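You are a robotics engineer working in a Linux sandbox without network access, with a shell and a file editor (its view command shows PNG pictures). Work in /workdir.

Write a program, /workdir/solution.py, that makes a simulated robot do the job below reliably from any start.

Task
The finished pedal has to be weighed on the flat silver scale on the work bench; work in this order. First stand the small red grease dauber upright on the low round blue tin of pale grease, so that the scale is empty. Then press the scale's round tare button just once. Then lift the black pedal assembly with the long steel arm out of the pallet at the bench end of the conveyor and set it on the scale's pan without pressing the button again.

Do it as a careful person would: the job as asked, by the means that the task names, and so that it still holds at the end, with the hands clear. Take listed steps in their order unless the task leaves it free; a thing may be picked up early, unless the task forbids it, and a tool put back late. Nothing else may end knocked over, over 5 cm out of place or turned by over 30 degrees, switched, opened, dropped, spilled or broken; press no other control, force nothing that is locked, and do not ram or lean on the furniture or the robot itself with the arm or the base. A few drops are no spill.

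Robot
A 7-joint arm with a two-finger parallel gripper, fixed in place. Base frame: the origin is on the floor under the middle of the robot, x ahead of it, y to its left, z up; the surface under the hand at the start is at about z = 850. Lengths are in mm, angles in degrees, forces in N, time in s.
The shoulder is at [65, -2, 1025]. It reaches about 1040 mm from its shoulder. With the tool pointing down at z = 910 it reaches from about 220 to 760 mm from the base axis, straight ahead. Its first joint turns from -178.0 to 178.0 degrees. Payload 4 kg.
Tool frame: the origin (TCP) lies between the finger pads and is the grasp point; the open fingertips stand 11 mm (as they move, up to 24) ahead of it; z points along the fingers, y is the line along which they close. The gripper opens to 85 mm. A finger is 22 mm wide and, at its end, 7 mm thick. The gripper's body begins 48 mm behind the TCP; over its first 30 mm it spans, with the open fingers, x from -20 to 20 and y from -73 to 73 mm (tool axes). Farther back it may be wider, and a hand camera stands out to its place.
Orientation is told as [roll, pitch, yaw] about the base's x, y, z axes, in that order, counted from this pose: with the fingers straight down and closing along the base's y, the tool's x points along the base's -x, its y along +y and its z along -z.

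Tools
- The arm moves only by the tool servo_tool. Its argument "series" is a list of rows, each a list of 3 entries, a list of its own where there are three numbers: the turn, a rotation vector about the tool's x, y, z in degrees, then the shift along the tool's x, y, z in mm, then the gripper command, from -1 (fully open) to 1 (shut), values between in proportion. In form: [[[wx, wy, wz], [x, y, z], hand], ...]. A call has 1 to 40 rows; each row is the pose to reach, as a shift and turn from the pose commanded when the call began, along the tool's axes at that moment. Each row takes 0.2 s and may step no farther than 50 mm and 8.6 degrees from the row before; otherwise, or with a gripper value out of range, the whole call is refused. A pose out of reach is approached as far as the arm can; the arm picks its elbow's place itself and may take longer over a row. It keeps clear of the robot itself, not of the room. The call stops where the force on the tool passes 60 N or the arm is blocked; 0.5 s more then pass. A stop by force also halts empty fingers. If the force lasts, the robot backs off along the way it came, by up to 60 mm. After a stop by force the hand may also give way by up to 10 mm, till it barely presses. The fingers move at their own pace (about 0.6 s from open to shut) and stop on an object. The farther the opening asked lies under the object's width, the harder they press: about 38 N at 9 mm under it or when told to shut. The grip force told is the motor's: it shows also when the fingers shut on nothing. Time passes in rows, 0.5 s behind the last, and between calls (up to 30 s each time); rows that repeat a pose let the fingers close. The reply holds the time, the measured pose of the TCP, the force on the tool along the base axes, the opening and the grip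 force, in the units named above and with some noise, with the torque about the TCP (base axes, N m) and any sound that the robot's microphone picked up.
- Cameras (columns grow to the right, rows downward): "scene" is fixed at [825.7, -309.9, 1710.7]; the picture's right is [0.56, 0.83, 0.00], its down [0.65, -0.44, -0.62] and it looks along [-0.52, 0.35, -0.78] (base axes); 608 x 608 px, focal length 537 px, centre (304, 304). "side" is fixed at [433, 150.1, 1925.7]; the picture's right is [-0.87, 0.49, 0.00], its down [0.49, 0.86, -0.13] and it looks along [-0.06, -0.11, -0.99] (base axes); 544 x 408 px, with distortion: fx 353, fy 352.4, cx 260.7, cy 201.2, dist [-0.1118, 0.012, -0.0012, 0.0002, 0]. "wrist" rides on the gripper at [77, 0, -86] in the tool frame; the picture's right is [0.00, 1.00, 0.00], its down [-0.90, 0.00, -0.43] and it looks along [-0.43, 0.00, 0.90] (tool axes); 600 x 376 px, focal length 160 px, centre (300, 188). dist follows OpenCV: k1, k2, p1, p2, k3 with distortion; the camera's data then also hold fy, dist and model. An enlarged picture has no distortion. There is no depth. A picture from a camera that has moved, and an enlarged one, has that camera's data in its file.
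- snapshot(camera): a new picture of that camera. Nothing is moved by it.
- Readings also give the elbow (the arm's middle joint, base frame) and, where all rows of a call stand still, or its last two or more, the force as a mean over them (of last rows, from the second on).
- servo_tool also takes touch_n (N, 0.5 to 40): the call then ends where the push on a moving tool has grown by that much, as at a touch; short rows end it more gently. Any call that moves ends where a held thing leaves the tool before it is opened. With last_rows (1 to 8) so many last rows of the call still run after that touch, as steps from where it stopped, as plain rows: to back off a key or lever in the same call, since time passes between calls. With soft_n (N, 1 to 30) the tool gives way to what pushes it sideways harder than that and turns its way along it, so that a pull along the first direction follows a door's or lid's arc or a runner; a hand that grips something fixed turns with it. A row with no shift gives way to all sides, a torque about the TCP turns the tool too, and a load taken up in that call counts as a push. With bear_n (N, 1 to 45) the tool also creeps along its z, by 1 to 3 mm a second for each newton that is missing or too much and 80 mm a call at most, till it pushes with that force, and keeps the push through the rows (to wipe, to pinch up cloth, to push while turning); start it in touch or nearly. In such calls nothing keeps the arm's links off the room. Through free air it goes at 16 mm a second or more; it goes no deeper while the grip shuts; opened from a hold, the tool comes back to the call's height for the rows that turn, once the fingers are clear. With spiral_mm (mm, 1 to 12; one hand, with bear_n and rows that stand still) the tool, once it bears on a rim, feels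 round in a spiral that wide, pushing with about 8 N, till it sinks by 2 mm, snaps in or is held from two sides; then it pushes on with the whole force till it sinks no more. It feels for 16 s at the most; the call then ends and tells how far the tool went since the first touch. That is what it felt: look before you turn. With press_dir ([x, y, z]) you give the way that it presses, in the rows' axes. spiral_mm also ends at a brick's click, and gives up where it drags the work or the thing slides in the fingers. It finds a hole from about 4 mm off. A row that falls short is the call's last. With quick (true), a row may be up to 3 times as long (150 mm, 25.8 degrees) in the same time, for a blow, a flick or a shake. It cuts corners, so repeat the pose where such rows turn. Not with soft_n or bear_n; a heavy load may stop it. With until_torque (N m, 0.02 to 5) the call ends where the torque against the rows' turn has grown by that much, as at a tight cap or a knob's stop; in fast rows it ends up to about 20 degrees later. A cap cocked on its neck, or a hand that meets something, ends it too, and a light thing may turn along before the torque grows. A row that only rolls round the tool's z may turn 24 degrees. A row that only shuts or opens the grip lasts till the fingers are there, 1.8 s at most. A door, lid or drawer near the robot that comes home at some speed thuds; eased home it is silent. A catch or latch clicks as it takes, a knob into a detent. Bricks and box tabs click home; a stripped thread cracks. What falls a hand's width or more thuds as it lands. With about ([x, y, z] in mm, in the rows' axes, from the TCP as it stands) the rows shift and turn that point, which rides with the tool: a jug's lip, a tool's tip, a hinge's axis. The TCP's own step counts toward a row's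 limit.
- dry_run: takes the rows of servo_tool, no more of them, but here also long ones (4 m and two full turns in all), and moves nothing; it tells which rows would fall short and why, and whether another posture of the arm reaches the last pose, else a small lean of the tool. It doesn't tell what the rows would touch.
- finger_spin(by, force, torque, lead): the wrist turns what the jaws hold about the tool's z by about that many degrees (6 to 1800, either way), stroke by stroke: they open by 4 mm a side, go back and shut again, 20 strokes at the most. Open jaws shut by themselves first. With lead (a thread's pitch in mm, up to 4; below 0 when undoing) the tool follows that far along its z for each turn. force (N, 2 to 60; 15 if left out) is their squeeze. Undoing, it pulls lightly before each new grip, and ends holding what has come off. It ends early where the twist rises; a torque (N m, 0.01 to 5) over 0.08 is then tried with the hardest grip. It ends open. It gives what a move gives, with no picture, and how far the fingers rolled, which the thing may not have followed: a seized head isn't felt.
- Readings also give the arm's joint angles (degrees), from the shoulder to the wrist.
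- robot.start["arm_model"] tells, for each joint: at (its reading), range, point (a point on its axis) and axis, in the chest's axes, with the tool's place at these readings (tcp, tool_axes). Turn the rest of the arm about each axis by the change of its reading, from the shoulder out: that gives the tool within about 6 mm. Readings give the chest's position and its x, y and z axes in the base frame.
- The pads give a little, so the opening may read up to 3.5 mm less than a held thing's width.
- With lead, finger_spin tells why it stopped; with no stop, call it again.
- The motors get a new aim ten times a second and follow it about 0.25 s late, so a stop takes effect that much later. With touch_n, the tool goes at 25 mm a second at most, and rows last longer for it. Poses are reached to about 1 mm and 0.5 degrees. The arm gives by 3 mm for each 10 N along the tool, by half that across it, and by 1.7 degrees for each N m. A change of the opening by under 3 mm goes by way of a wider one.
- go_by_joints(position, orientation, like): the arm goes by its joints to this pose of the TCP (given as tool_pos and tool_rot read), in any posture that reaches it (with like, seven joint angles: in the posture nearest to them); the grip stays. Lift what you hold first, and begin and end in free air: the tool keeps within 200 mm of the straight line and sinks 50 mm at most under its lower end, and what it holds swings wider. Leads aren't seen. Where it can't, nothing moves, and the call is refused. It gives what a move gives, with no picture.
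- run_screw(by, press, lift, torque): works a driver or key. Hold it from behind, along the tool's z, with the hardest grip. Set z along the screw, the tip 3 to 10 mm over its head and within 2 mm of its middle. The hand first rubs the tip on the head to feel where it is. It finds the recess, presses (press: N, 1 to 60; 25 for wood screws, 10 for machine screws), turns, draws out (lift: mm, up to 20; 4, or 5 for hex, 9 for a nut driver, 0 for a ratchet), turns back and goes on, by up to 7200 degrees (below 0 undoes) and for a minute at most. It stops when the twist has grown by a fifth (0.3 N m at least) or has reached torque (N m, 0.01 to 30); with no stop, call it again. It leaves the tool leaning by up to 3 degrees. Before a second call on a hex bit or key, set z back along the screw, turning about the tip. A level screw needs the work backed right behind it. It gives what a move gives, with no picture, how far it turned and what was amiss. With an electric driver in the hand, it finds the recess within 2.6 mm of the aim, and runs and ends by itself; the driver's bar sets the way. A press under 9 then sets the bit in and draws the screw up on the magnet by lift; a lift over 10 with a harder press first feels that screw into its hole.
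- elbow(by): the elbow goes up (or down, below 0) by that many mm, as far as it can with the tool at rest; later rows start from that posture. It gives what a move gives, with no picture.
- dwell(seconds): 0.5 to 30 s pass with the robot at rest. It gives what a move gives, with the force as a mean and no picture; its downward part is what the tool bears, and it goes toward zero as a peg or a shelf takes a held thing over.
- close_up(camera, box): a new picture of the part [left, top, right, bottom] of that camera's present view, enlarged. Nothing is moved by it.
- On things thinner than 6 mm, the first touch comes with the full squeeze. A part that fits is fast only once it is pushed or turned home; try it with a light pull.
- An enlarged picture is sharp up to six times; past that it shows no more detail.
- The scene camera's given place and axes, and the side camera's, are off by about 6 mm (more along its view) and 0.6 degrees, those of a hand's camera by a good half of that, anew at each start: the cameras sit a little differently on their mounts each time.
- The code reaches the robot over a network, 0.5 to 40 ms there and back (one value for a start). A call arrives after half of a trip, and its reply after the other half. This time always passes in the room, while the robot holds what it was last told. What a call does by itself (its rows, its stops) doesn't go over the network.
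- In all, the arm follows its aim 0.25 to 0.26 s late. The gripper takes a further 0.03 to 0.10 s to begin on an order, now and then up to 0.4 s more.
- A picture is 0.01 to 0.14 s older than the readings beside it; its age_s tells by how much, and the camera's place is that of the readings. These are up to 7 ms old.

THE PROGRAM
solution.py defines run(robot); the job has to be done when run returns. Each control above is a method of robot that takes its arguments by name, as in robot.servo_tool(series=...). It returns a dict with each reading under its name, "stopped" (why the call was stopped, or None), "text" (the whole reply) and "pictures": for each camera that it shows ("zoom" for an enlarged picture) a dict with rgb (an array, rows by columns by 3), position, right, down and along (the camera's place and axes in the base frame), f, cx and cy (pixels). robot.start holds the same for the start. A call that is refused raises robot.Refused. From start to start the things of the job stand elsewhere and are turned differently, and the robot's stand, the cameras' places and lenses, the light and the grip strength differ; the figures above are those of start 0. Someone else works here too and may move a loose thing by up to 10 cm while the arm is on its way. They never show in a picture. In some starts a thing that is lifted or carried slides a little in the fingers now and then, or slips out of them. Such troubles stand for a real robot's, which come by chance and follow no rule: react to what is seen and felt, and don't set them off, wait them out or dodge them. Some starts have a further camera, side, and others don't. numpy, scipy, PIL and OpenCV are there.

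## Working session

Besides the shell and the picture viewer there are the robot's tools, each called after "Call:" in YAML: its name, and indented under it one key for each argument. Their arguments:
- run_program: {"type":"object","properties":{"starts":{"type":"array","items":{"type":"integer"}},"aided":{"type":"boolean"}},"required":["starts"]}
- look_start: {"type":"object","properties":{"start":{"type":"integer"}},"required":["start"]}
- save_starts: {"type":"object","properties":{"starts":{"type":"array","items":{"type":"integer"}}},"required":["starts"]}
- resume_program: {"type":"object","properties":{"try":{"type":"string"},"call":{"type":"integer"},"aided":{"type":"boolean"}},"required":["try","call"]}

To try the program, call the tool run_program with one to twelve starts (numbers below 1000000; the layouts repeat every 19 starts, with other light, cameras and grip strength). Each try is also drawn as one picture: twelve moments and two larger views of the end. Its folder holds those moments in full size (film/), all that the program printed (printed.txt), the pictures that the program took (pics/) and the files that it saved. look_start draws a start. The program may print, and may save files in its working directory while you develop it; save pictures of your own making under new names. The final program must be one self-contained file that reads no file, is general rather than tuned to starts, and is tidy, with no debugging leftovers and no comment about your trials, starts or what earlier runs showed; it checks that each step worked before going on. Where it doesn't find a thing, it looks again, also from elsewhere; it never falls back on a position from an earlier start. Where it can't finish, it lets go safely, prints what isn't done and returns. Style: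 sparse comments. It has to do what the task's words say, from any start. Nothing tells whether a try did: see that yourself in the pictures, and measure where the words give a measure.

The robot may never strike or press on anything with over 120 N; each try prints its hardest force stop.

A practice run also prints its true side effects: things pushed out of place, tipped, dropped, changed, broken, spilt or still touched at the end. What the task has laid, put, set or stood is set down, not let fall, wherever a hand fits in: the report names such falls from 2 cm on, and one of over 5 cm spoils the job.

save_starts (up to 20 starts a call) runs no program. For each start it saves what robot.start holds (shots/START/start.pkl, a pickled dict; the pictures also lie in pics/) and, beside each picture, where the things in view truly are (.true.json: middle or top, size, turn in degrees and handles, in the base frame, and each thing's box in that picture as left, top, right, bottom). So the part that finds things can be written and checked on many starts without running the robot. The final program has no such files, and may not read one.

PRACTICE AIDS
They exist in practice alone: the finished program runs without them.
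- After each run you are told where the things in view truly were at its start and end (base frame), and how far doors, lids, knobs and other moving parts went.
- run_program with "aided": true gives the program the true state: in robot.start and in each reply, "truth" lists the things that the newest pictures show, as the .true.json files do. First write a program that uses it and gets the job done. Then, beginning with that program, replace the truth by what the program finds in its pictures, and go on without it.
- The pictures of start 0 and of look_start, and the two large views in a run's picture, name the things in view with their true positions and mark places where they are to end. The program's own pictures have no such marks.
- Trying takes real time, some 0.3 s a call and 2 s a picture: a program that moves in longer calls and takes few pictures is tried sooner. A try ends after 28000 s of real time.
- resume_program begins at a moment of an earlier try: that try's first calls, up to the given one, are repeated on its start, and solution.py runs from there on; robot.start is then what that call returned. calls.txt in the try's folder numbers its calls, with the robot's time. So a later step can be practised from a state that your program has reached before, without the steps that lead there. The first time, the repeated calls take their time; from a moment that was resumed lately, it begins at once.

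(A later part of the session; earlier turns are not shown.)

View /workdir/v/a.png

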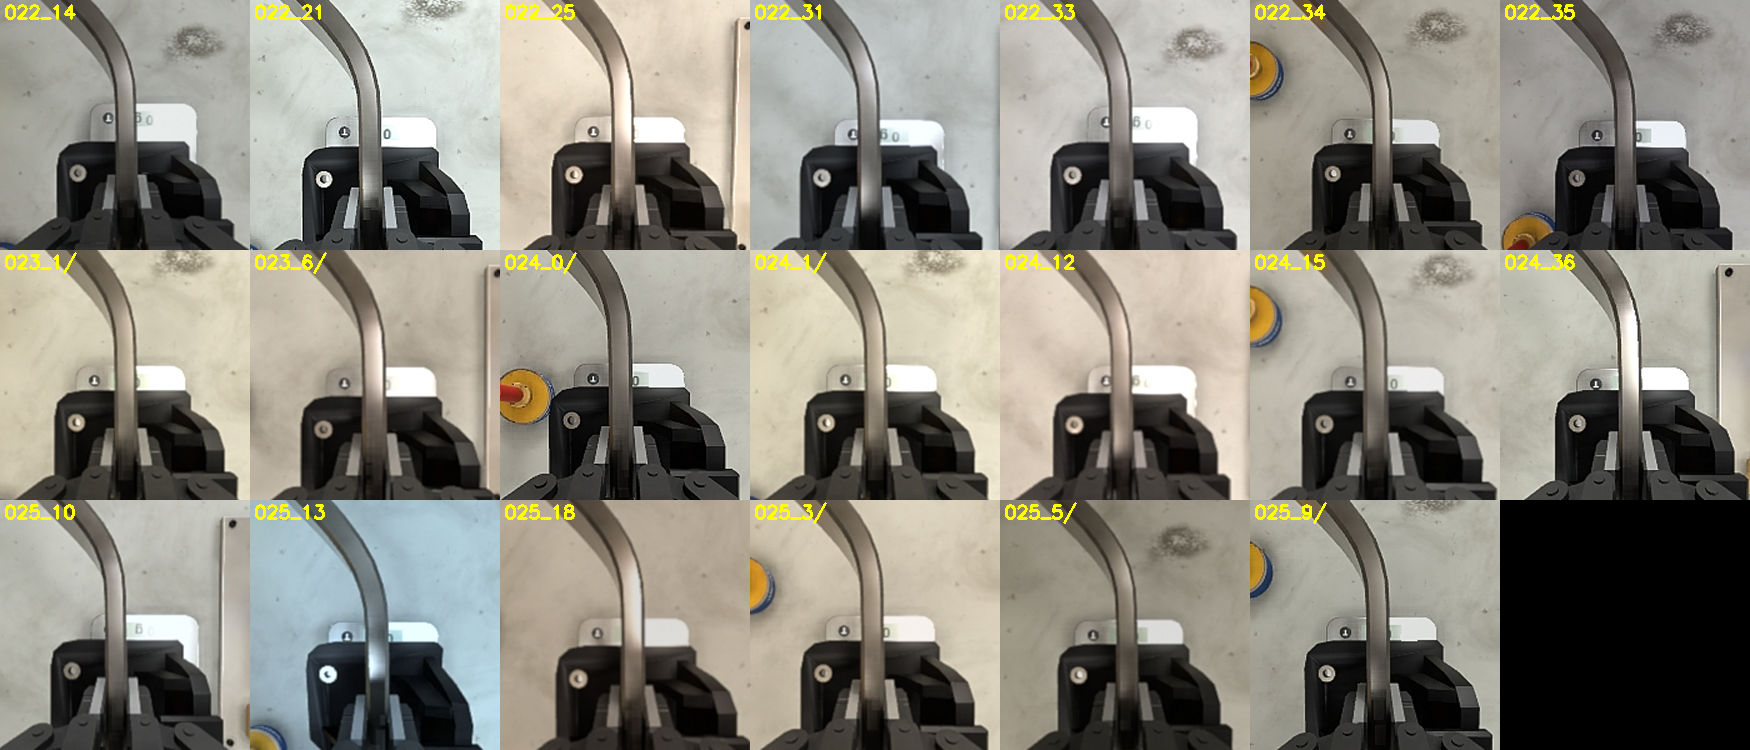

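```bash
cd /workdir && cat final.py
```

```text
"""Stand the grease dauber on its tin, tare the scale, then set the pedal assembly on the pan."""
import itertools
from collections import namedtuple

import cv2
import numpy as np
from scipy.ndimage import binary_fill_holes, maximum_filter
from scipy.optimize import minimize
from scipy.spatial.transform import Rotation

UP = np.array([0.0, 0.0, 1.0])
DOWN = np.diag([-1.0, 1.0, -1.0])
SHOULDER = np.array([60.0, 0.0, 1025.0])
UPPER_ARM, FOREARM, WRIST_TO_TCP, REACH, LOADED_RADIUS = 420, 314, 310, 695, 646
BENCH_Z, PAN_Z, BUTTON_Z, TIN_Z, NEST_Z = 850.0, 868.0, 871.0, 874.0, 897.0
BENCH_MIDDLE, PALLET_MIDDLE = np.array([420.0, 500.0, BENCH_Z]), np.array([570.0, -120.0, NEST_Z])

# Places to look from: TCP, yaw, tilt.
BENCH_VIEWS = [((340, 450, 1150), 10, 0), ((480, 450, 1120), 10, 14), ((330, 620, 1080), 35, 16),
               ((280, 380, 1100), 20, 0), ((430, 540, 1030), 25, 6), ((560, 380, 1040), 5, 8)]
PEDAL_VIEWS = [((540, -100, 1170), -90, -25), ((520, -170, 1150), -90, -25), ((500, 0, 1190), -90, -25),
               ((480, -60, 1170), -50, -10), ((520, 230, 1170), -90, -25), ((470, 470, 1150), -90, -25)]

Pose = namedtuple("Pose", "at axes")
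Release = namedtuple("Release", "touch deepest opening")
DAUBER_RELEASE, PEDAL_RELEASE = Release(3, BENCH_Z + 20, 56), Release(10, BENCH_Z + 80, 17)


class Unfinished(Exception):
    pass


# Geometry

def gap(a, b):
    return np.linalg.norm((a - b)[:2])


def heading(v):
    return np.degrees(np.arctan2(v[1], v[0]))


def angle_between(axes, other):
    return np.degrees(Rotation.from_matrix(axes.T @ other).magnitude())


def turned(yaw, pitch=0.0):
    return Rotation.from_euler("ZY", [yaw, pitch], degrees=True).as_matrix()


def tool(yaw, tilt):
    """Tool axes; a positive tilt leans the fingers away from the camera's side, toward the yaw."""
    return turned(yaw, -tilt) @ DOWN


def outward(at, tilt):
    return tool(heading(at - SHOULDER) - 30, tilt)


def stretch(at, axes):
    return np.linalg.norm(at - WRIST_TO_TCP * axes[:, 2] - SHOULDER)


def posture(at, axes):
    """Joint angles for this pose with the elbow up."""
    wrist, length = at - WRIST_TO_TCP * axes[:, 2] - SHOULDER, stretch(at, axes)
    slope = np.degrees(np.arccos(wrist[2] / length))
    at_shoulder, at_wrist = [np.degrees(np.arccos(np.clip((length ** 2 + a ** 2 - b ** 2) / (2 * length * a), -1, 1)))
                             for a, b in ((UPPER_ARM, FOREARM), (FOREARM, UPPER_ARM))]
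    hand = turned(heading(wrist), slope + at_wrist).T @ axes
    swing, bend, roll = heading(hand[:, 2]), np.degrees(np.arccos(np.clip(hand[2, 2], -1, 1))), heading(hand[2])
    return [heading(wrist), slope - at_shoulder, 0, at_shoulder + at_wrist, -swing, bend, roll]


def reachable(at, axes, wrist_bend=110):
    return 280 < stretch(at, axes) < REACH and posture(at, axes)[5] < wrist_bend


def tilt_for(*points):
    return next((t for t in range(0, 40, 2) if all(stretch(p, outward(p, t)) < REACH for p in points)), 40)


def within_reach(at, axes, way=None):
    way = (SHOULDER - at) * [1, 1, 0] if way is None else way
    options = [at + way / np.linalg.norm(way) * k for k in sorted(range(-250, 255, 5), key=abs)]
    return next((p for p in options if reachable(p, axes, wrist_bend=116)), at)


def box(x0, x1, y0, y1, z0, z1):
    return np.array(list(itertools.product((x0, x1), (y0, y1), (z0, z1))), float)


def circle(radius, z=0.0):
    return np.array([[radius * np.cos(a), radius * np.sin(a), z] for a in np.radians(range(0, 360, 10))])


def placed(solids, pose):
    return [solid @ pose.axes.T + pose.at for solid in solids]


def mirrored(solids):
    return solids + [solid * [1, -1, 1] for solid in solids]


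# Shapes as convex solids. The pedal's y runs along its steel arm; the scale's origin is its button.

DAUBER_HANDLE = [np.vstack([circle(8, 12), circle(10.7, 16), circle(10.7, 67), circle(8, 70)])]
DAUBER_FOOT = [np.vstack([circle(18, 0), circle(18, 12)])]
LYING_PITCH, RIGHTING_LEAN = 97, 35
PEDAL_BODY = [box(-76, 55, -7, 90, 0, 8), box(-64, 51, -98, 100, 0, 7), box(40, 75, -97, -20, 0, 9),
              box(-26, -8, -89, 48, 0, 83), box(-26, 44, -75, -46, 0, 114), box(10, 50, -3, 47, 0, 98),
              box(20, 49, -50, 72, 0, 80)]
PEDAL_PAD = [box(-155, -105, 245, 293, 120, 125)]
PEDAL_HALF_BASE, PEDAL_WEIGHT_AT = np.array([76, 100]), np.array([-19, 54, 0])
PEDAL_GRIP, PEDAL_TILT = np.array([-7, 46, 93]), -25
PAN_MIDDLE, PAN_HALF = np.array([55, -104, PAN_Z - BUTTON_Z]), np.array([73, 70])
OPEN_PADS = mirrored([np.vstack([box(-10.5, 10.5, 43, 50.5, -27, 7), box(-6.5, 6.5, 43, 50.5, -27, 11)])])
AROUND_TIPS = mirrored([box(-25, 25, 25, 52, 3, 31)])


def gripper_solids(opening):
    half, tip = opening / 2, 24 - 13 * (opening / 85) ** 2
    return mirrored([box(-13, 14, half - 2, half + 14, tip - 40, tip + 2),
                     box(-16, 14, half - 1, half + 34, tip - 60, tip - 34),
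                     box(-20, 20, half / 2, half + 42, -90, tip - 48), box(-30, 24, 0, 38, -100, -56)])


# Pictures

def ramp(values, low, high):
    return np.clip((values - low) / (high - low), 0, 1).astype(np.float32)


class View:
    """A picture of the wrist camera; free is 1 where the gripper doesn't hide the room."""

    def __init__(self, picture, hand, opening, offset, tint):
        self.rgb = (picture["rgb"] / (255 * tint)).astype(np.float32)
        self.hue, self.sat, self.val = cv2.split(cv2.cvtColor(self.rgb, cv2.COLOR_RGB2HSV))
        self.eye = np.array(picture["position"], float) + hand.axes @ offset
        self.axes = np.array([picture["right"], picture["down"], picture["along"]], float)
        self.focal = picture["f"]
        self.centre = np.array([picture["cx"], picture["cy"]]) - 0.5
        self.free = 1 - self.draw(placed(gripper_solids(opening), hand)).astype(np.float32)

    def pixels(self, points):
        local = (points - self.eye) @ self.axes.T
        return self.centre + self.focal * local[..., :2] / np.maximum(local[..., 2:], 1.0)

    def point(self, pixel, z):
        ray = np.append((pixel - self.centre) / self.focal, 1) @ self.axes
        return self.eye + ray * (z - self.eye[2]) / min(ray[2], -1e-3)

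    def pixels_per_mm(self, at):
        return self.focal / max((at - self.eye) @ self.axes[2], 1.0)

    def draw(self, solids):
        mask = np.zeros(self.val.shape, np.uint8)
        for solid in solids:
            corners = np.round(np.clip(self.pixels(solid), -1e4, 1e4) * 16).astype(np.int32)
            cv2.fillConvexPoly(mask, cv2.convexHull(corners), 1, shift=4)
        return mask

    def sample(self, image, points):
        uv = np.clip(self.pixels(points), -1e4, 1e4).astype(np.float32)
        return cv2.remap(image, uv[..., 0], uv[..., 1], cv2.INTER_LINEAR)

    def colour(self, hue, spread, sat):
        off = np.abs((self.hue - hue + 180) % 360 - 180)
        return ramp(off, spread + 3, spread - 3) * ramp(self.sat, sat - 0.1, sat + 0.1) * ramp(self.val, 0.06, 0.12)

    def red(self):
        return self.colour(0, 14, 0.36)

    def dark(self):
        light = np.percentile(self.val[self.free > 0], 75)
        return ramp(self.val, 0.65 * light, 0.4 * light)

    def cast(self):
        grey = np.median(self.rgb[(self.free > 0) & (self.sat < 0.4) & (self.dark() == 0)], axis=0)
        return grey / grey.mean()


def grid(centre, z, half, step):
    ticks = step * np.arange(-np.ceil(half / step), np.ceil(half / step) + 1)
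    return np.stack(np.broadcast_arrays(centre[0] + ticks[None, :], centre[1] + ticks[:, None], z), -1)


def ring(inner, outer, step):
    radius = np.linalg.norm(grid((0, 0), 0, outer, step), axis=-1)
    return ramp(radius, inner - step / 2, inner + step / 2) * ramp(radius, outer + step / 2, outer - step / 2)


def local_mean(image, valid, kernel):
    """Mean of the visible part under the kernel, and how large that part is."""
    total, seen = [cv2.filter2D(layer, -1, kernel / kernel.sum(), borderType=cv2.BORDER_CONSTANT)
                   for layer in (image * valid, valid)]
    return total / np.maximum(seen, 0.02), seen


def peaks(score, least, size, count):
    found = np.argwhere((score >= least) & (score == maximum_filter(score, size)))
    return sorted(map(tuple, found), key=lambda index: -score[index])[:count]


def fit(evidence, valid, outline, start, steps):
    """How well the mask outline(q) can be made to cover the evidence (0 to 1), and that q."""
    weight = (1 - 2 * evidence) * valid

    def cost(q):
        mask = outline(q)
        return cv2.mean(weight, mask)[0] * cv2.countNonZero(mask)

    q, steps = np.array(start, float), np.array(steps, float)
    for size in (1, -0.5):
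        simplex = np.vstack([np.zeros(len(q)), size * np.eye(len(q))])
        q = q + steps * minimize(lambda s: cost(q + s * steps), simplex[0], method="Nelder-Mead",
                                 options=dict(initial_simplex=simplex, xatol=0.03, fatol=np.inf)).x
    mask = outline(q)
    margin = 2 * int(np.sqrt(mask.sum()) / 12) + 3
    around = cv2.dilate(mask, np.ones((margin, margin))) * valid
    return (evidence * mask * valid).sum() / max((np.maximum(evidence, mask) * around).sum(), 1), q


def best(scored):
    return max(scored, key=lambda entry: entry[0], default=(0, None))


# The arm

class Arm:
    def __init__(self, robot):
        self.robot, self.opening = robot, 85
        self.camera_offset, self.camera_tint = np.zeros(3), np.ones(3)
        self.note(robot.start)

    def note(self, reply):
        self.at = np.array(reply["tool_pos"], float)
        self.axes = Rotation.from_euler("xyz", reply["tool_rot"], degrees=True).as_matrix() @ DOWN
        self.force = np.array(reply.get("mean force", reply["force"]))
        self.torque = np.array(reply["wrist_torque"])
        self.width, self.text = reply["grip_width"], reply["text"]
        return not reply["stopped"]

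    def holding(self):
        return self.opening == 0 and self.width > 6

    def shift(self, by=(0, 0, 0), turn=(0, 0, 0), step=40, hold=1, opening=None, **options):
        """Move by a shift and a rotation vector in base axes; False if the move was stopped."""
        self.opening = self.opening if opening is None else opening
        by, turn = self.axes.T @ by, self.axes.T @ turn
        rows = int(np.clip(np.ceil(max(np.linalg.norm(by) / step, np.linalg.norm(turn) / 7.5)), 1, 40 - hold))
        shares = np.minimum(np.arange(1, rows + hold + 1) / rows, 1)
        series = [[(turn * s).tolist(), (by * s).tolist(), 1 - 2 * self.opening / 85] for s in shares]
        return self.note(self.robot.servo_tool(series=series, **options))

    def go(self, at, axes=None, **options):
        turn = np.zeros(3) if axes is None else Rotation.from_matrix(axes @ self.axes.T).as_rotvec(degrees=True)
        return self.shift(at - self.at, turn, **options)

    def rise(self, z):
        above = np.array([*self.at[:2], max(z, self.at[2])])
        self.go(within_reach(above, self.axes), opening=0 if self.holding() else 85, hold=3)

    def travel(self, at, axes):
        """Cross at a safe height and by the joints, so that the arm arrives untwisted."""
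        self.rise(1140)
        high = within_reach(np.array([*at[:2], max(at[2], 1140)]), axes)
        orientation = Rotation.from_matrix(axes @ DOWN).as_euler("xyz", degrees=True)
        try:
            self.note(self.robot.go_by_joints(position=high.tolist(), orientation=orientation.tolist(),
                                              like=[float(angle) for angle in posture(high, axes)]))
        except self.robot.Refused:
            self.go(high, axes)
        if np.linalg.norm(at - self.at) > 5:
            self.go(at, axes)

    def approach(self, at, axes, opening=85):
        """Go straight if the tool needn't turn far, else by a safe height."""
        if angle_between(axes, self.axes) < 75:
            self.go(at, axes, opening=opening)
        else:
            self.travel(at, axes)

    def let_go(self, release):
        """Lower what is held until the same touch comes twice, then open and draw the fingers clear."""
        for _ in range(6):
            before = self.at[2]
            if self.holding():
                self.shift(UP * min(release.deepest - before, -4), step=2.5, touch_n=release.touch)
            if before - self.at[2] < 5:
                break
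        self.shift(opening=max(self.opening, release.opening), hold=2)
        self.shift(65 * UP, step=15)

    def view(self, reply):
        picture, = reply["pictures"].values()
        return View(picture, Pose(self.at, self.axes), self.width, self.camera_offset, self.camera_tint)

    def look(self):
        return self.view(self.robot.snapshot(camera="wrist"))

    def zoom(self, view, at, half):
        size = np.array(view.val.shape[::-1])
        part = size * np.clip(2 * half * view.pixels_per_mm(at) / size[1], 1 / 6, 1)
        corner = np.clip(view.pixels(at) - part / 2, 0, size - part)
        return self.view(self.robot.close_up(camera="wrist", box=[int(v) for v in (*corner, *(corner + part))]))


def calibrate(arm):
    """Take the camera's colour cast from the bench, and its true place from the open fingertips."""
    for at, yaw, tilt in BENCH_VIEWS[:3]:
        arm.travel(np.array(at, float), tool(yaw, tilt))
        view = arm.look()
        arm.camera_tint = arm.camera_tint * view.cast()
        close = arm.zoom(view, arm.at + 5 * arm.axes[:, 2], 42)
        pads = lambda q: close.draw(placed(OPEN_PADS, Pose(arm.at - arm.axes @ q, arm.axes)))
        around = close.draw(placed(AROUND_TIPS, Pose(arm.at, arm.axes)))
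        overlap, offset = fit(close.dark(), around, pads, [0, 0, 0], [2, 2, 2])
        if overlap > 0.86:
            arm.camera_offset = offset
            return


def search(arm, name, see, near, vantages):
    """Look from here, then from one vantage point after another."""
    found = see(arm, near)
    for at, yaw, tilt in vantages:
        if found is None:
            arm.travel(np.array(at, float), tool(yaw, tilt))
            found = see(arm, near)
    if found is None:
        raise Unfinished(f"the {name} wasn't found")
    return found


def on_bench(at):
    return np.all(np.abs(at - BENCH_MIDDLE)[:2] < [340, 320])


# Finding the dauber

def upright(pose):
    return pose.axes[2, 2] > 0.9


def dauber_pose(q, z):
    """Standing at (x, y), or lying with its handle there and turned by a third value."""
    if len(q) == 2:
        return Pose(np.array([*q, z]), np.eye(3))
    axes = turned(q[2], LYING_PITCH)
    return Pose(np.array([*q[:2], z + 14]) - 42 * axes[:, 2], axes)


def red_spots(view):
    """Red things of about the dauber's size that are in full view."""
    _, labels, stats, centres = cv2.connectedComponentsWithStats((view.red() > 0.5).astype(np.uint8))
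    cut_off = labels[cv2.erode(view.free, np.ones((3, 3)), borderValue=0) == 0]
    for label, area in enumerate(stats[:, cv2.CC_STAT_AREA]):
        if label and area >= 12 and label not in cut_off:
< truncated lines 362-447 >
...5
    fan = button + np.array([patch @ turned(yaw).T for yaw in range(360)])
    green = view.sample((view.rgb @ np.float32([-0.5, 1, -0.5])) / (view.val + 0.05), fan)
    shown = view.sample(view.free * ramp(view.sat, 0.45, 0.35), fan)
    display, border = [(green * shown)[:, part].sum(1) / (shown[:, part].sum(1) + 1) for part in (inner, ~inner)]
    contrast = (display - border) * ramp(shown.mean(1), 0.3, 0.6)
    return contrast.max(), contrast.argmax()


def see_scale(arm, near):
    view = arm.look()
    spots = [(darkness * display_beside(view, at)[0], at) for darkness, at in dark_discs(view, near, 280)
             if darkness > 0.05 and on_bench(at)]
    for _, spot in sorted(spots, key=lambda entry: -entry[0])[:3]:
        close = arm.zoom(view, spot, 95)
        darkness, button = best(dark_discs(close, spot, 20))
        if darkness > 0.2:
            contrast, yaw = display_beside(close, button)
            if contrast > 0.018:
                return Pose(button, turned(yaw))
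    return None


def find_scale(arm, near):
    hover = np.array([*near[:2], 1010])
    arm.approach(hover, outward(hover, tilt_for(hover)))
    return search(arm, "scale", see_scale, near, BENCH_VIEWS)


def pan_middle(scale):
    return scale.at + scale.axes @ PAN_MIDDLE


def follow_scale(arm, scale):
    """The scale as it stands now, with the pedal hiding much of it."""
    darkness, button = best(dark_discs(arm.zoom(arm.look(), scale.at, 60), scale.at, 20))
    if darkness > 0.2 and gap(button, scale.at) < 8:
        return scale
    return see_scale(arm, scale.at) or scale


# Finding the pedal

def dark_oblongs(view, near, half):
    """Rough (x, y, yaw) of dark patches shaped like the pedal's base."""
    points = grid(near, NEST_Z + 15, half + 130, 5)
    dark, valid = view.sample(view.dark(), points), view.sample(view.free, points)
    yaws, scores = range(0, 180, 15), []
    for yaw in yaws:
        local = np.abs(grid((0, 0), 0, 180, 5) @ turned(yaw))
        edge = np.maximum(local[..., 0] - 68, local[..., 1] - 100)
        inside, seen = local_mean(dark, valid, np.float32(edge < 0))
        sides = [local_mean(dark, valid, np.float32((edge > 10) & (edge < 40) & (side > 0)))[0]
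                 for side in np.multiply.outer([1, -1], (grid((0, 0), 0, 180, 5) @ turned(yaw))[..., 0])]
        scores.append((inside - np.maximum(*sides)) * ramp(seen, 0.3, 0.6))
    scores = np.array(scores)
    off_robot = np.linalg.norm((points - SHOULDER)[..., :2], axis=-1) > 350
    for row, column in peaks(scores.max(0) * off_robot, 0.25, 15, 3):
        yield np.array([*points[row, column, :2], yaws[scores[:, row, column].argmax()]])


def see_pedal(arm, near):
    """The upright pedal by its black outline; the foot pad tells its front from its back."""
    view = arm.look()
    dark, valid = view.dark(), view.free * (1 - view.colour(228, 15, 0.5))

    def attempt(shape, z, start):
        pose = lambda q: Pose(np.array([*q[:2], z]), turned(q[2]))
        overlap, q = fit(dark, valid, lambda q: view.draw(placed(shape, pose(q))), start, [8, 8, 5])
        pad = cv2.mean(dark * valid, view.draw(placed(PEDAL_PAD, pose(q))))[0]
        return overlap * (pad > 0.3), pose(q)

    for guess in dark_oblongs(view, near, 250):
        shape, supports = PEDAL_BODY, [NEST_Z, PAN_Z]
        if on_bench(np.append(guess[:2], 0)):
            shape, supports = PEDAL_BODY + PEDAL_PAD, [PAN_Z, BENCH_Z]
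        overlap, pose = best(attempt(shape, z, guess + [0, 0, turn]) for z in supports for turn in (0, 180))
        if overlap > 0.68:
            return pose
    return None


# Step 1: the dauber

def standing_grip(dauber, tin):
    tilt = tilt_for(dauber.at + 135 * UP, tin + 120 * UP)
    return Pose(dauber.at + 55 * UP, outward(dauber.at, tilt))


def lying_grip(dauber):
    """Across the handle's middle, as steeply as the reach allows, with the camera on the far side."""
    middle = dauber.at + 42 * dauber.axes[:, 2]
    tilt = tilt_for(middle + 30 * UP)
    z = outward(middle, tilt)[:, 2]
    y = np.cross(z, dauber.axes[:, 2] * np.sign(dauber.axes[:, 2] @ (middle - SHOULDER)))
    y /= np.linalg.norm(y)
    return Pose(middle - (11 + tilt / 5) * z, np.column_stack([np.cross(y, z), y, z]))


def righting_grip(dauber):
    along = dauber.axes[:, 2]
    return Pose(dauber.at + 55 * along + 14 * UP, tool(heading(-along), RIGHTING_LEAN))


def take_dauber(arm, dauber, tin, grip_for):
    """Bring the open fingers round the dauber, looking on the way, and shut them. None if it has moved."""
    grip = grip_for(dauber)
    hover = within_reach(grip.at - 110 * grip.axes[:, 2], grip.axes)
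    if upright(dauber):
        arm.approach(hover, grip.axes, opening=56)
    else:
        arm.travel(hover, grip.axes)
    for back in (50, 0):
        seen = see_dauber(arm, dauber.at, tin)
        if seen is None or upright(seen) != upright(dauber):
            return None
        if gap(seen.at, dauber.at) > 20 or angle_between(grip_for(seen).axes, grip.axes) > 25:
            return None
        dauber, grip = seen, grip_for(seen)
        target = grip.at - back * grip.axes[:, 2]
        if upright(dauber):
            arm.go(target, grip.axes, step=15, opening=56)
        else:
            arm.go(target, grip.axes, step=5, opening=36, touch_n=10)
    if upright(dauber) and not still_there(arm, dauber):
        return None
    arm.shift(opening=0, hold=3)
    return dauber if arm.holding() else None


def carry_to_tin(arm, dauber, tin):
    """Bring the held dauber upright over the tin, unless it is lost on the way."""
    foot, grip_axes = arm.axes.T @ (dauber.at - arm.at), standing_grip(dauber, tin).axes

    def above(tin):
        if upright(dauber):
            sweep = heading(tin - SHOULDER) - heading(dauber.at - SHOULDER)
            options = [turned(sweep - turn) @ grip_axes for turn in (0, 30, 60, 90)]
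        else:  # A hand that lies this flat has room only along the bench.
            options = [tool(-turn, RIGHTING_LEAN - LYING_PITCH) for turn in range(0, 100, 5)]
        axes = next((a for a in options if reachable(tin + 24 * UP - a @ foot, a)), options[0])
        return tin + 24 * UP - axes @ foot, axes

    arm.shift(UP * max(above(tin)[0][2] - arm.at[2], 20), step=10)
    for _ in range(4):
        if not arm.holding() or not arm.go(*above(tin), step=20, hold=2) or not upright(dauber):
            return
        seen = see_tin(arm, tin)
        if seen is None:
            seen = search(arm, "tin", see_tin, tin, BENCH_VIEWS)
            arm.travel(*above(seen))
        tin, moved = seen, gap(seen, tin)
        if moved < 6:
            return


def lay_on_pan(arm, dauber, pan):
    """Bring the held, lying dauber over the flat pan, its top turned toward the robot as far as the arm allows."""
    along = dauber.axes[:, 2]
    underside = arm.axes.T @ (dauber.at + 42 * along - 14 * UP - arm.at)
    spot = pan + 24 * UP + 20 * turned(heading(SHOULDER - pan))[:, 0]
    ideal = heading(SHOULDER - pan) - 30 - heading(along)
    options = [turned(ideal + off) @ arm.axes for off in sorted(range(-180, 180, 20), key=abs)]
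    axes = next((a for a in options if reachable(spot - a @ underside, a)), options[0])
    arm.shift(30 * UP, step=10)
    if arm.holding():
        arm.travel(spot - axes @ underside, axes)


def stand_dauber(arm):
    """Returns where the dauber stood at first, which is on the scale. One that has fallen is righted on the pan."""
    tin = search(arm, "tin", see_tin, BENCH_MIDDLE, BENCH_VIEWS)
    see = lambda arm, near: see_dauber(arm, near, tin)
    dauber = search(arm, "dauber", see, BENCH_MIDDLE, BENCH_VIEWS)
    origin, pan = dauber.at, None
    for _ in range(10):
        grip_for = lambda dauber: standing_grip(dauber, tin)
        if not upright(dauber):
            pan = pan_middle(find_scale(arm, origin)) if pan is None else pan
            ready = gap(dauber.at, pan) < 55 and reachable(*righting_grip(dauber), wrist_bend=70)
            grip_for = righting_grip if ready else lying_grip
        taken = take_dauber(arm, dauber, tin, grip_for)
        if taken is None:
            arm.let_go(DAUBER_RELEASE)
        elif grip_for is lying_grip:
            lay_on_pan(arm, taken, pan)
            arm.let_go(DAUBER_RELEASE)
        else:
            carry_to_tin(arm, taken, tin)
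            arm.let_go(DAUBER_RELEASE)
            tin = search(arm, "tin", see_tin, tin, BENCH_VIEWS)
        dauber = search(arm, "dauber", see, arm.at, BENCH_VIEWS)
        if upright(dauber) and gap(dauber.at, tin) < 22:
            return origin
    raise Unfinished("the dauber couldn't be stood on the tin")


# Step 2: the tare button

def press_tare(arm, near):
    """Returns the scale's pose. The button is pressed anew only if it didn't click."""
    scale = find_scale(arm, near)
    for _ in range(5):
        tilt = tilt_for(scale.at + 60 * UP)
        axes = outward(scale.at, tilt)
        lowest_tip = axes @ [min(0.8 * tilt, 8), 0, 23]
        arm.go(within_reach(scale.at + 90 * UP - lowest_tip, axes), axes, opening=85)
        expected, scale = scale, search(arm, "scale", see_scale, scale.at, BENCH_VIEWS)
        if gap(scale.at, expected.at) > 10 or gap(arm.at, scale.at) > 70:
            continue
        arm.go(scale.at + 35 * UP - lowest_tip, axes, step=20, opening=0, hold=2)
        arm.go(scale.at + 12 * UP - lowest_tip, axes, step=10)
        arm.shift(-22 * UP, step=1.5, touch_n=10)
        heard = arm.text
        arm.shift(70 * UP, step=20)
        if "click" in heard + arm.text:
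            return scale
    raise Unfinished("the tare button didn't click")


# Step 3: the pedal

def pedal_tool(axes):
    return axes @ tool(-90, PEDAL_TILT)


def grasp_pedal(arm, pedal):
    """Pinch the steel arm's edge to centre the hand on it, then slide down to grip above the centre of weight."""
    axes = pedal_tool(pedal.axes)
    entry = pedal.at + pedal.axes @ (PEDAL_GRIP + [0, 20, 20])
    arm.go(entry + 40 * UP, axes, step=25, opening=36, hold=2)
    unloaded = arm.force
    if not arm.go(entry, axes, step=5, touch_n=8):
        return None
    arm.shift(opening=0, hold=7, soft_n=1)
    if not 9 < arm.width < 17:
        return None
    side, axes = pedal.axes[:, 0], arm.axes
    grip = pedal.at + pedal.axes @ PEDAL_GRIP
    grip += side * (side @ (arm.at - grip))
    arm.shift(opening=16, hold=2)
    arm.go(grip, axes, step=3, touch_n=10)
    arm.shift(opening=0, hold=7, soft_n=1)
    return unloaded if 9 < arm.width < 17 and np.linalg.norm(arm.at - grip) < 10 else None


def draw_off_pins(arm, pedal, unloaded):
    """Take the weight and rise in small steps, yielding sideways so that the nest's pins don't bind."""
    low = arm.at[2]
    arm.shift(pedal.axes @ [0.5, 0, 7], pedal.axes @ [0, 0.9, 0], step=2, hold=3)
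    for _ in range(20):
        if not arm.holding() or arm.at[2] - low > 17:
            return arm.holding()
        force, torque = pedal.axes.T @ (arm.force - unloaded), pedal.axes.T @ arm.torque
        give = pedal.axes @ (force * [0.4, 0.3, 0])
        if force[2] > -17.5:
            arm.shift(give + 4 * UP, step=2.5, hold=2)
        else:
            twist = [0, np.clip(3 * (torque[1] + 0.17), -0.7, 0.7), 1.7 * torque[2]]
            arm.shift(give - 2 * UP, pedal.axes @ twist, hold=3)
    return False


def pan_margins(pedal, scale):
    """How far the pedal's middle and weight lie inside the pan, and its base clear of the button."""
    inside = min(np.min(PAN_HALF - np.abs(scale.axes.T @ (point - scale.at) - PAN_MIDDLE)[:2])
                 for point in (pedal.at, pedal.at + pedal.axes @ PEDAL_WEIGHT_AT))
    return inside, np.max(np.abs(pedal.axes.T @ (scale.at - pedal.at))[:2] - PEDAL_HALF_BASE) - 9


def place_on_pan(pedal, scale):
    """The most central place that spares the button and where the shoulder can still bear the load."""
    quarters = round(heading(scale.axes.T @ pedal.axes[:, 0]) / 90)
    axes = scale.axes @ turned(90 * quarters)
    pan = pan_middle(scale)
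    load = axes @ PEDAL_GRIP - WRIST_TO_TCP / 2 * pedal_tool(axes)[:, 2]

    def cost(at):
        inside, clear = pan_margins(Pose(at, axes), scale)
        strain = gap(at + load, SHOULDER) - LOADED_RADIUS
        return gap(at, pan) + 10 * sum(max(fault, 0) for fault in (20 - inside, 16 - clear, strain))

    return Pose(min(grid(pan, PAN_Z, 51, 3).reshape(-1, 3), key=cost), axes)


def carry_to_pan(arm, pedal, scale, held):
    """Lift the pedal over the pallet's posts and bring it low over the pan, unless it is lost on the way."""
    def above(place, clearance):
        return place.at + place.axes @ held.at + clearance * UP, place.axes @ held.axes

    place = place_on_pan(pedal, scale)
    hover, axes = above(place, 105)
    legs = [above(pedal, 70)]
    if gap(pedal.at, place.at) > 200:
        high = within_reach(*above(pedal, NEST_Z + 150 - pedal.at[2]), way=pedal.axes[:, 0])
        past = np.array([*(hover + 150 * (high - hover) / gap(high, hover))[:2], high[2]])
        legs += [(high, legs[0][1]), (within_reach(past, axes), axes)]
    for at, leg_axes in legs + [(hover, axes)]:
        if not (arm.go(at, leg_axes, step=28) and arm.holding()):
            return
    seen = follow_scale(arm, scale)
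    if seen is not scale:
        place = place_on_pan(pedal, seen)
        arm.go(*above(place, 105), step=20)
    arm.go(*above(place, 36), step=20)


def weigh_pedal(arm, scale):
    arm.travel(np.array(PEDAL_VIEWS[0][0], float), tool(*PEDAL_VIEWS[0][1:]))
    pedal = search(arm, "pedal", see_pedal, PALLET_MIDDLE, PEDAL_VIEWS[1:])
    for _ in range(6):
        axes = pedal_tool(pedal.axes)
        arm.go(within_reach(pedal.at + pedal.axes @ [-7, 45, 220], axes), axes)
        seen = see_pedal(arm, pedal.at)
        if seen is not None and gap(seen.at, pedal.at) < 40:
            pedal = seen
            unloaded = grasp_pedal(arm, pedal)
            held = Pose(pedal.axes.T @ (arm.at - pedal.at), pedal.axes.T @ arm.axes)
            if unloaded is not None and draw_off_pins(arm, pedal, unloaded):
                carry_to_pan(arm, pedal, scale, held)
            arm.let_go(PEDAL_RELEASE)
        arm.rise(1110)
        pedal = search(arm, "pedal", see_pedal, arm.at, PEDAL_VIEWS)
        if on_bench(pedal.at):
            scale = follow_scale(arm, scale)
            inside, clear = pan_margins(pedal, scale)
            if inside > 5 and clear > 0:
                return
    raise Unfinished("the pedal couldn't be set on the pan")


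def run(robot):
    arm = Arm(robot)
    to_do = ["stand the dauber on the tin", "press the tare button", "set the pedal on the pan"]
    try:
        calibrate(arm)
        near_scale = stand_dauber(arm)
        to_do.pop(0)
        scale = press_tare(arm, near_scale)
        to_do.pop(0)
        weigh_pedal(arm, scale)
    except (Unfinished, robot.Refused) as trouble:
        print(f"Not done: {', '.join(to_do)} ({trouble}).")
        arm.let_go(PEDAL_RELEASE if len(to_do) == 1 else DAUBER_RELEASE)
```

```bash
cd /workdir && cat harness.py && cat rs.py && ls
```

```text
import pickle, sys, time
np.set_printoptions(precision=1, suppress=True, linewidth=220)
_run = run
def run(robot):
    L = open('log.txt', 'w', buffering=1); data = []; K = {'r': robot.start}; G = globals()
    names = dict(see_dauber='grease dauber', see_tin='grease tin', see_scale='parts scale tare button', see_pedal='pedal assembly')
    def who():
        f = sys._getframe(2); s = []
        while f:
            if f.f_code.co_name not in ('shift', 'go', 'call', 'run', '<lambda>', '<module>', 'w', 'look', 'zoom', 'view'): s.append(f.f_code.co_name)
            if f.f_code.co_name == 'run': break
            f = f.f_back
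        return '<'.join(s[:2])
    class Proxy:
        start = robot.start; Refused = robot.Refused
        def __getattr__(self, name):
            def call(**kw):
                if 'SABOTAGE' in G: kw = G['SABOTAGE'](robot, name, who(), kw) or kw
                r = getattr(robot, name)(**kw)
                T = {t['name']: t for t in r.get('truth') or []}
                for n in names.values():
                    if n in T: K[n] = T[n]
                if name in ('snapshot', 'close_up'):
                    data.append(dict(name=who(), pic=list(r['pictures'].values())[0], truth=r.get('truth'), p=np.array(K['r']['tool_pos']), w=K['r']['grip_width'],
                                     R=Rotation.from_euler('xyz', K['r']['tool_rot'], degrees=True).as_matrix() @ DOWN))
                else:
                    K['r'] = r
                    odd = [l[:48] for l in r['text'].split('\n') if l.startswith(('heard', 'stopped', 'out of'))]
                    rel = [(np.array(T[n]['centre']) - r['tool_pos'], T[n].get('tilt')) for n in ('grease dauber', 'pedal assembly') if n in T and 6 < r['grip_width'] < 26 and np.linalg.norm(np.array(T[n]['centre']) - r['tool_pos']) < 120]
                    print(who(), r['t'], np.array(r['tool_pos']), np.array(r.get('mean force', r['force'])), r['wrist_torque'], r['grip_width'], odd or '', 'J%s' % [round(j) for j in r['joint angles']] if name == 'go_by_joints' or odd else '', *('REL %s %s' % x for x in rel), file=L)
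                return r
            return call
    def wrap(n):
        f = G[n]
        def w(*a):
            t0 = time.process_time(); r = f(*a); t = K.get(names[n])
            at = None if r is None else r.at if isinstance(r, Pose) else r
            print('   ', n, len(data), at, '' if not isinstance(r, Pose) else 'yaw %.1f up %.2f' % (heading(r.axes[:, 0]), r.axes[2, 2]),
                  'ERR %s' % (at - t['centre'])[:2] if t and at is not None else t and t['centre'], '%.1fs' % (time.process_time() - t0), file=L)
            return r
        G[n] = w
    for n in names: wrap(n)
    _best = G['best']
    def best_(s):
        r = _best(s); n = sys._getframe(1).f_code.co_name
        print('       best', n, round(float(r[0]), 2), file=L); return r
    G['best'] = best_
    _cal = G['calibrate']
    def cal(arm):
        _cal(arm); print('CAL', arm.camera_offset, arm.camera_tint * 100, file=L); data[0]['offset'] = arm.camera_offset
    G['calibrate'] = cal
    try: _run(Proxy())
    finally: pickle.dump(data, open('data.pkl', 'wb'))
import sys,glob,re
for d in sorted(glob.glob(f'runs/{sys.argv[1]}_*')):
    L=open(d+'/log.txt').read().split('\n')
    print('==',d,open(d+'/printed.txt').read().strip()[:200])
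    o=[];prev=None
    for i,l in enumerate(L):
        w=l.split()
        if not w: continue
        if w[0]=='CAL': o.append(l[:l.index(']')+1])
        elif w[0].startswith('see_'):
            sc=L[i-1].split()[-1] if 'best' in L[i-1] else ''
            m=re.search(r'ERR \[(.*?)\]',l)
            e=','.join('%.0f'%float(x) for x in m.group(1).split()) if m else 'NONE' if 'None' in l else '?'
            o.append(f"{w[0][4]}{sc}({e})")
        elif w[0]=='best' and w[1]=='follow_scale': o.append('f'+w[2])
        elif w[0]!='best':
            if re.search('left the|blocked|out of|thud|passed|crack',l): o.append('\n  !!'+l[:170]+'\n')
            m=re.search(r'REL \[(.*?)\] (\S+)',l)
            if m and w[0].startswith(('draw','carry')):
                r=[float(x) for x in m.group(1).split()]
                if prev and prev[0]==('tin' in w[0]) and max(abs(a-b) for a,b in zip(r,prev[1]))>2.5: o.append(f"[slide {w[0][:9]} t={w[1]} {[round(x) for x in r]} tilt {m.group(2)}]")
                prev=('tin' in w[0],r)
    print(' '.join(o), 'draws',sum(l.startswith('draw') for l in L))
aided.py
aided2.py
aided3.py
avg.py
base.py
base2.py
cols.py
core.py
dev.py
exp.py
exp2.py
final.py
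final_v1.py
fitmodel.py
g.py
harness.py
lg.py
mont.py
off.pkl
pics
rs.py
runs
sab1.py
shots
sl.py
solution.py
start0
summ.py
t.py
tq.py
tri.py
true_off.pkl
v
vd.py
```

```bash
cd /workdir && sed -n 355,455p final.py && cat final.py harness.py > solution.py && python -m pyflakes final.py; python -c "import ast;ast.parse(open('solution.py').read())"
```

```text
def red_spots(view):
    """Red things of about the dauber's size that are in full view."""
    _, labels, stats, centres = cv2.connectedComponentsWithStats((view.red() > 0.5).astype(np.uint8))
    cut_off = labels[cv2.erode(view.free, np.ones((3, 3)), borderValue=0) == 0]
    for label, area in enumerate(stats[:, cv2.CC_STAT_AREA]):
        if label and area >= 12 and label not in cut_off:
            at = view.point(centres[label], PAN_Z + 30)
            if on_bench(at) and 200 < area / view.pixels_per_mm(at) ** 2 < 4000:
                yield at


def fit_dauber(view, spot, supports):
    """The best fit of the red handle, standing or lying on one of these heights."""
    red, pixel = binary_fill_holes(view.red() > 0.5).astype(np.float32), view.pixels(spot)

    def handle(pose):
        foot_in_front = (view.eye - pose.at) @ pose.axes[:, 2] < 12
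        return view.draw(placed(DAUBER_HANDLE, pose)) & ~view.draw(placed(DAUBER_FOOT, pose) * int(foot_in_front))

    def attempt(z, start):
        overlap, q = fit(red, view.free, lambda q: handle(dauber_pose(q, z)), start, [3, 3, 20][:len(start)])
        return overlap, dauber_pose(q, z)

    def beige_foot(pose):
        foot = view.draw(placed(DAUBER_FOOT, pose)) * (red < 0.1) > 0
        return foot.any() and np.median((view.rgb[foot, 0] - view.rgb[foot, 2]) / (view.val[foot] + 0.05)) > 0.03

    standing = best(attempt(z, view.point(pixel, z + 42)[:2]) for z in supports)
    if standing[0] > 0.9:
        return standing
    lying = [attempt(z, [*view.point(pixel, z + 14)[:2], yaw]) for z in supports for yaw in range(0, 360, 60)]
    return best([standing] + [(overlap - 0.15 + 0.12 * beige_foot(pose), pose) for overlap, pose in lying])


def see_dauber(arm, near, tin):
    view = arm.look()
    for spot in sorted(red_spots(view), key=lambda at: gap(at, near))[:3]:
        on_tin = gap(view.point(view.pixels(spot), TIN_Z + 42), tin) < 35
        overlap, pose = fit_dauber(arm.zoom(view, spot, 60), spot, [TIN_Z] if on_tin else [PAN_Z, BENCH_Z])
        if overlap > 0.72:
            return pose
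    return None


def still_there(arm, dauber):
    view = arm.look()
    return cv2.mean(view.red(), view.draw(placed(DAUBER_HANDLE, dauber)))[0] > 0.45


# Finding the tin and the scale

def grease_discs(view, near, half):
    """Yellowish discs of the tin's size, each with the share of its rim that shows as one."""
    step = max(1, half / 200)
    points = grid(near, TIN_Z, half, step)
    grease, clear = view.colour(42, 24, 0.18), view.free * (1 - view.red())
    flat, valid = view.sample(grease, points), view.sample(clear, points)
    inside, _ = local_mean(flat, valid, ring(22, 39, step))
    outside, seen = local_mean(flat, valid, ring(41, 52, step))
    for index in peaks((inside - outside) * (seen > 0.3), 0.4, 15, 8):
        circles = points[index] + np.array([circle(34), circle(47)])
        shown, (inner, outer) = view.sample(clear, circles).min(0), view.sample(grease, circles)
        if on_bench(points[index]):
            yield 0.5 + np.mean((inner * (1 - outer) - 0.5) * shown), points[index]


def see_tin(arm, near):
    view = arm.look()
    rim, at = best(grease_discs(view, near, 350))
    if rim > 0.6:
        rim, at = best(grease_discs(arm.zoom(view, at, 70), at, 60))
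    return at if rim > 0.69 else None


def dark_discs(view, near, half):
    """Dark discs of the button's size, each with its contrast all round."""
    step = max(0.75, half / 200)
    points = grid(near, BUTTON_Z, half, step)
    light = np.log(view.val + 0.02)
    flat, valid = view.sample(light, points), view.sample(view.free, points)
    inside, seen = local_mean(flat, valid, ring(4, 8.5, step))
    outside, _ = local_mean(flat, valid, ring(9.5, 14, step))
    for index in peaks((outside - inside) * (seen > 0.8), 0.1, 9, 40):
        inner, outer = view.sample(light, points[index] + np.array([circle(7), circle(12)]))
        yield np.percentile(outer - inner, 15), points[index]


def display_beside(view, button):
    """How clearly a greenish display lies beside the button, and at which yaw."""
    patch = grid((0, 0), 0, 36, 2).reshape(-1, 3)
    edge = np.maximum(np.abs(patch[:, 0]) - 30, np.abs(patch[:, 1]) - 12)
    patch, inner = patch[edge < 6.5] + [55, 0, PAN_Z - BUTTON_Z], edge[edge < 6.5] < 0.5
    fan = button + np.array([patch @ turned(yaw).T for yaw in range(360)])
    green = view.sample((view.rgb @ np.float32([-0.5, 1, -0.5])) / (view.val + 0.05), fan)
    shown = view.sample(view.free * ramp(view.sat, 0.45, 0.35), fan)
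    display, border = [(green * shown)[:, part].sum(1) / (shown[:, part].sum(1) + 1) for part in (inner, ~inner)]
    contrast = (display - border) * ramp(shown.mean(1), 0.3, 0.6)
    return contrast.max(), contrast.argmax()
def see_scale(arm, near):
python3.13: No module named pyflakes
```

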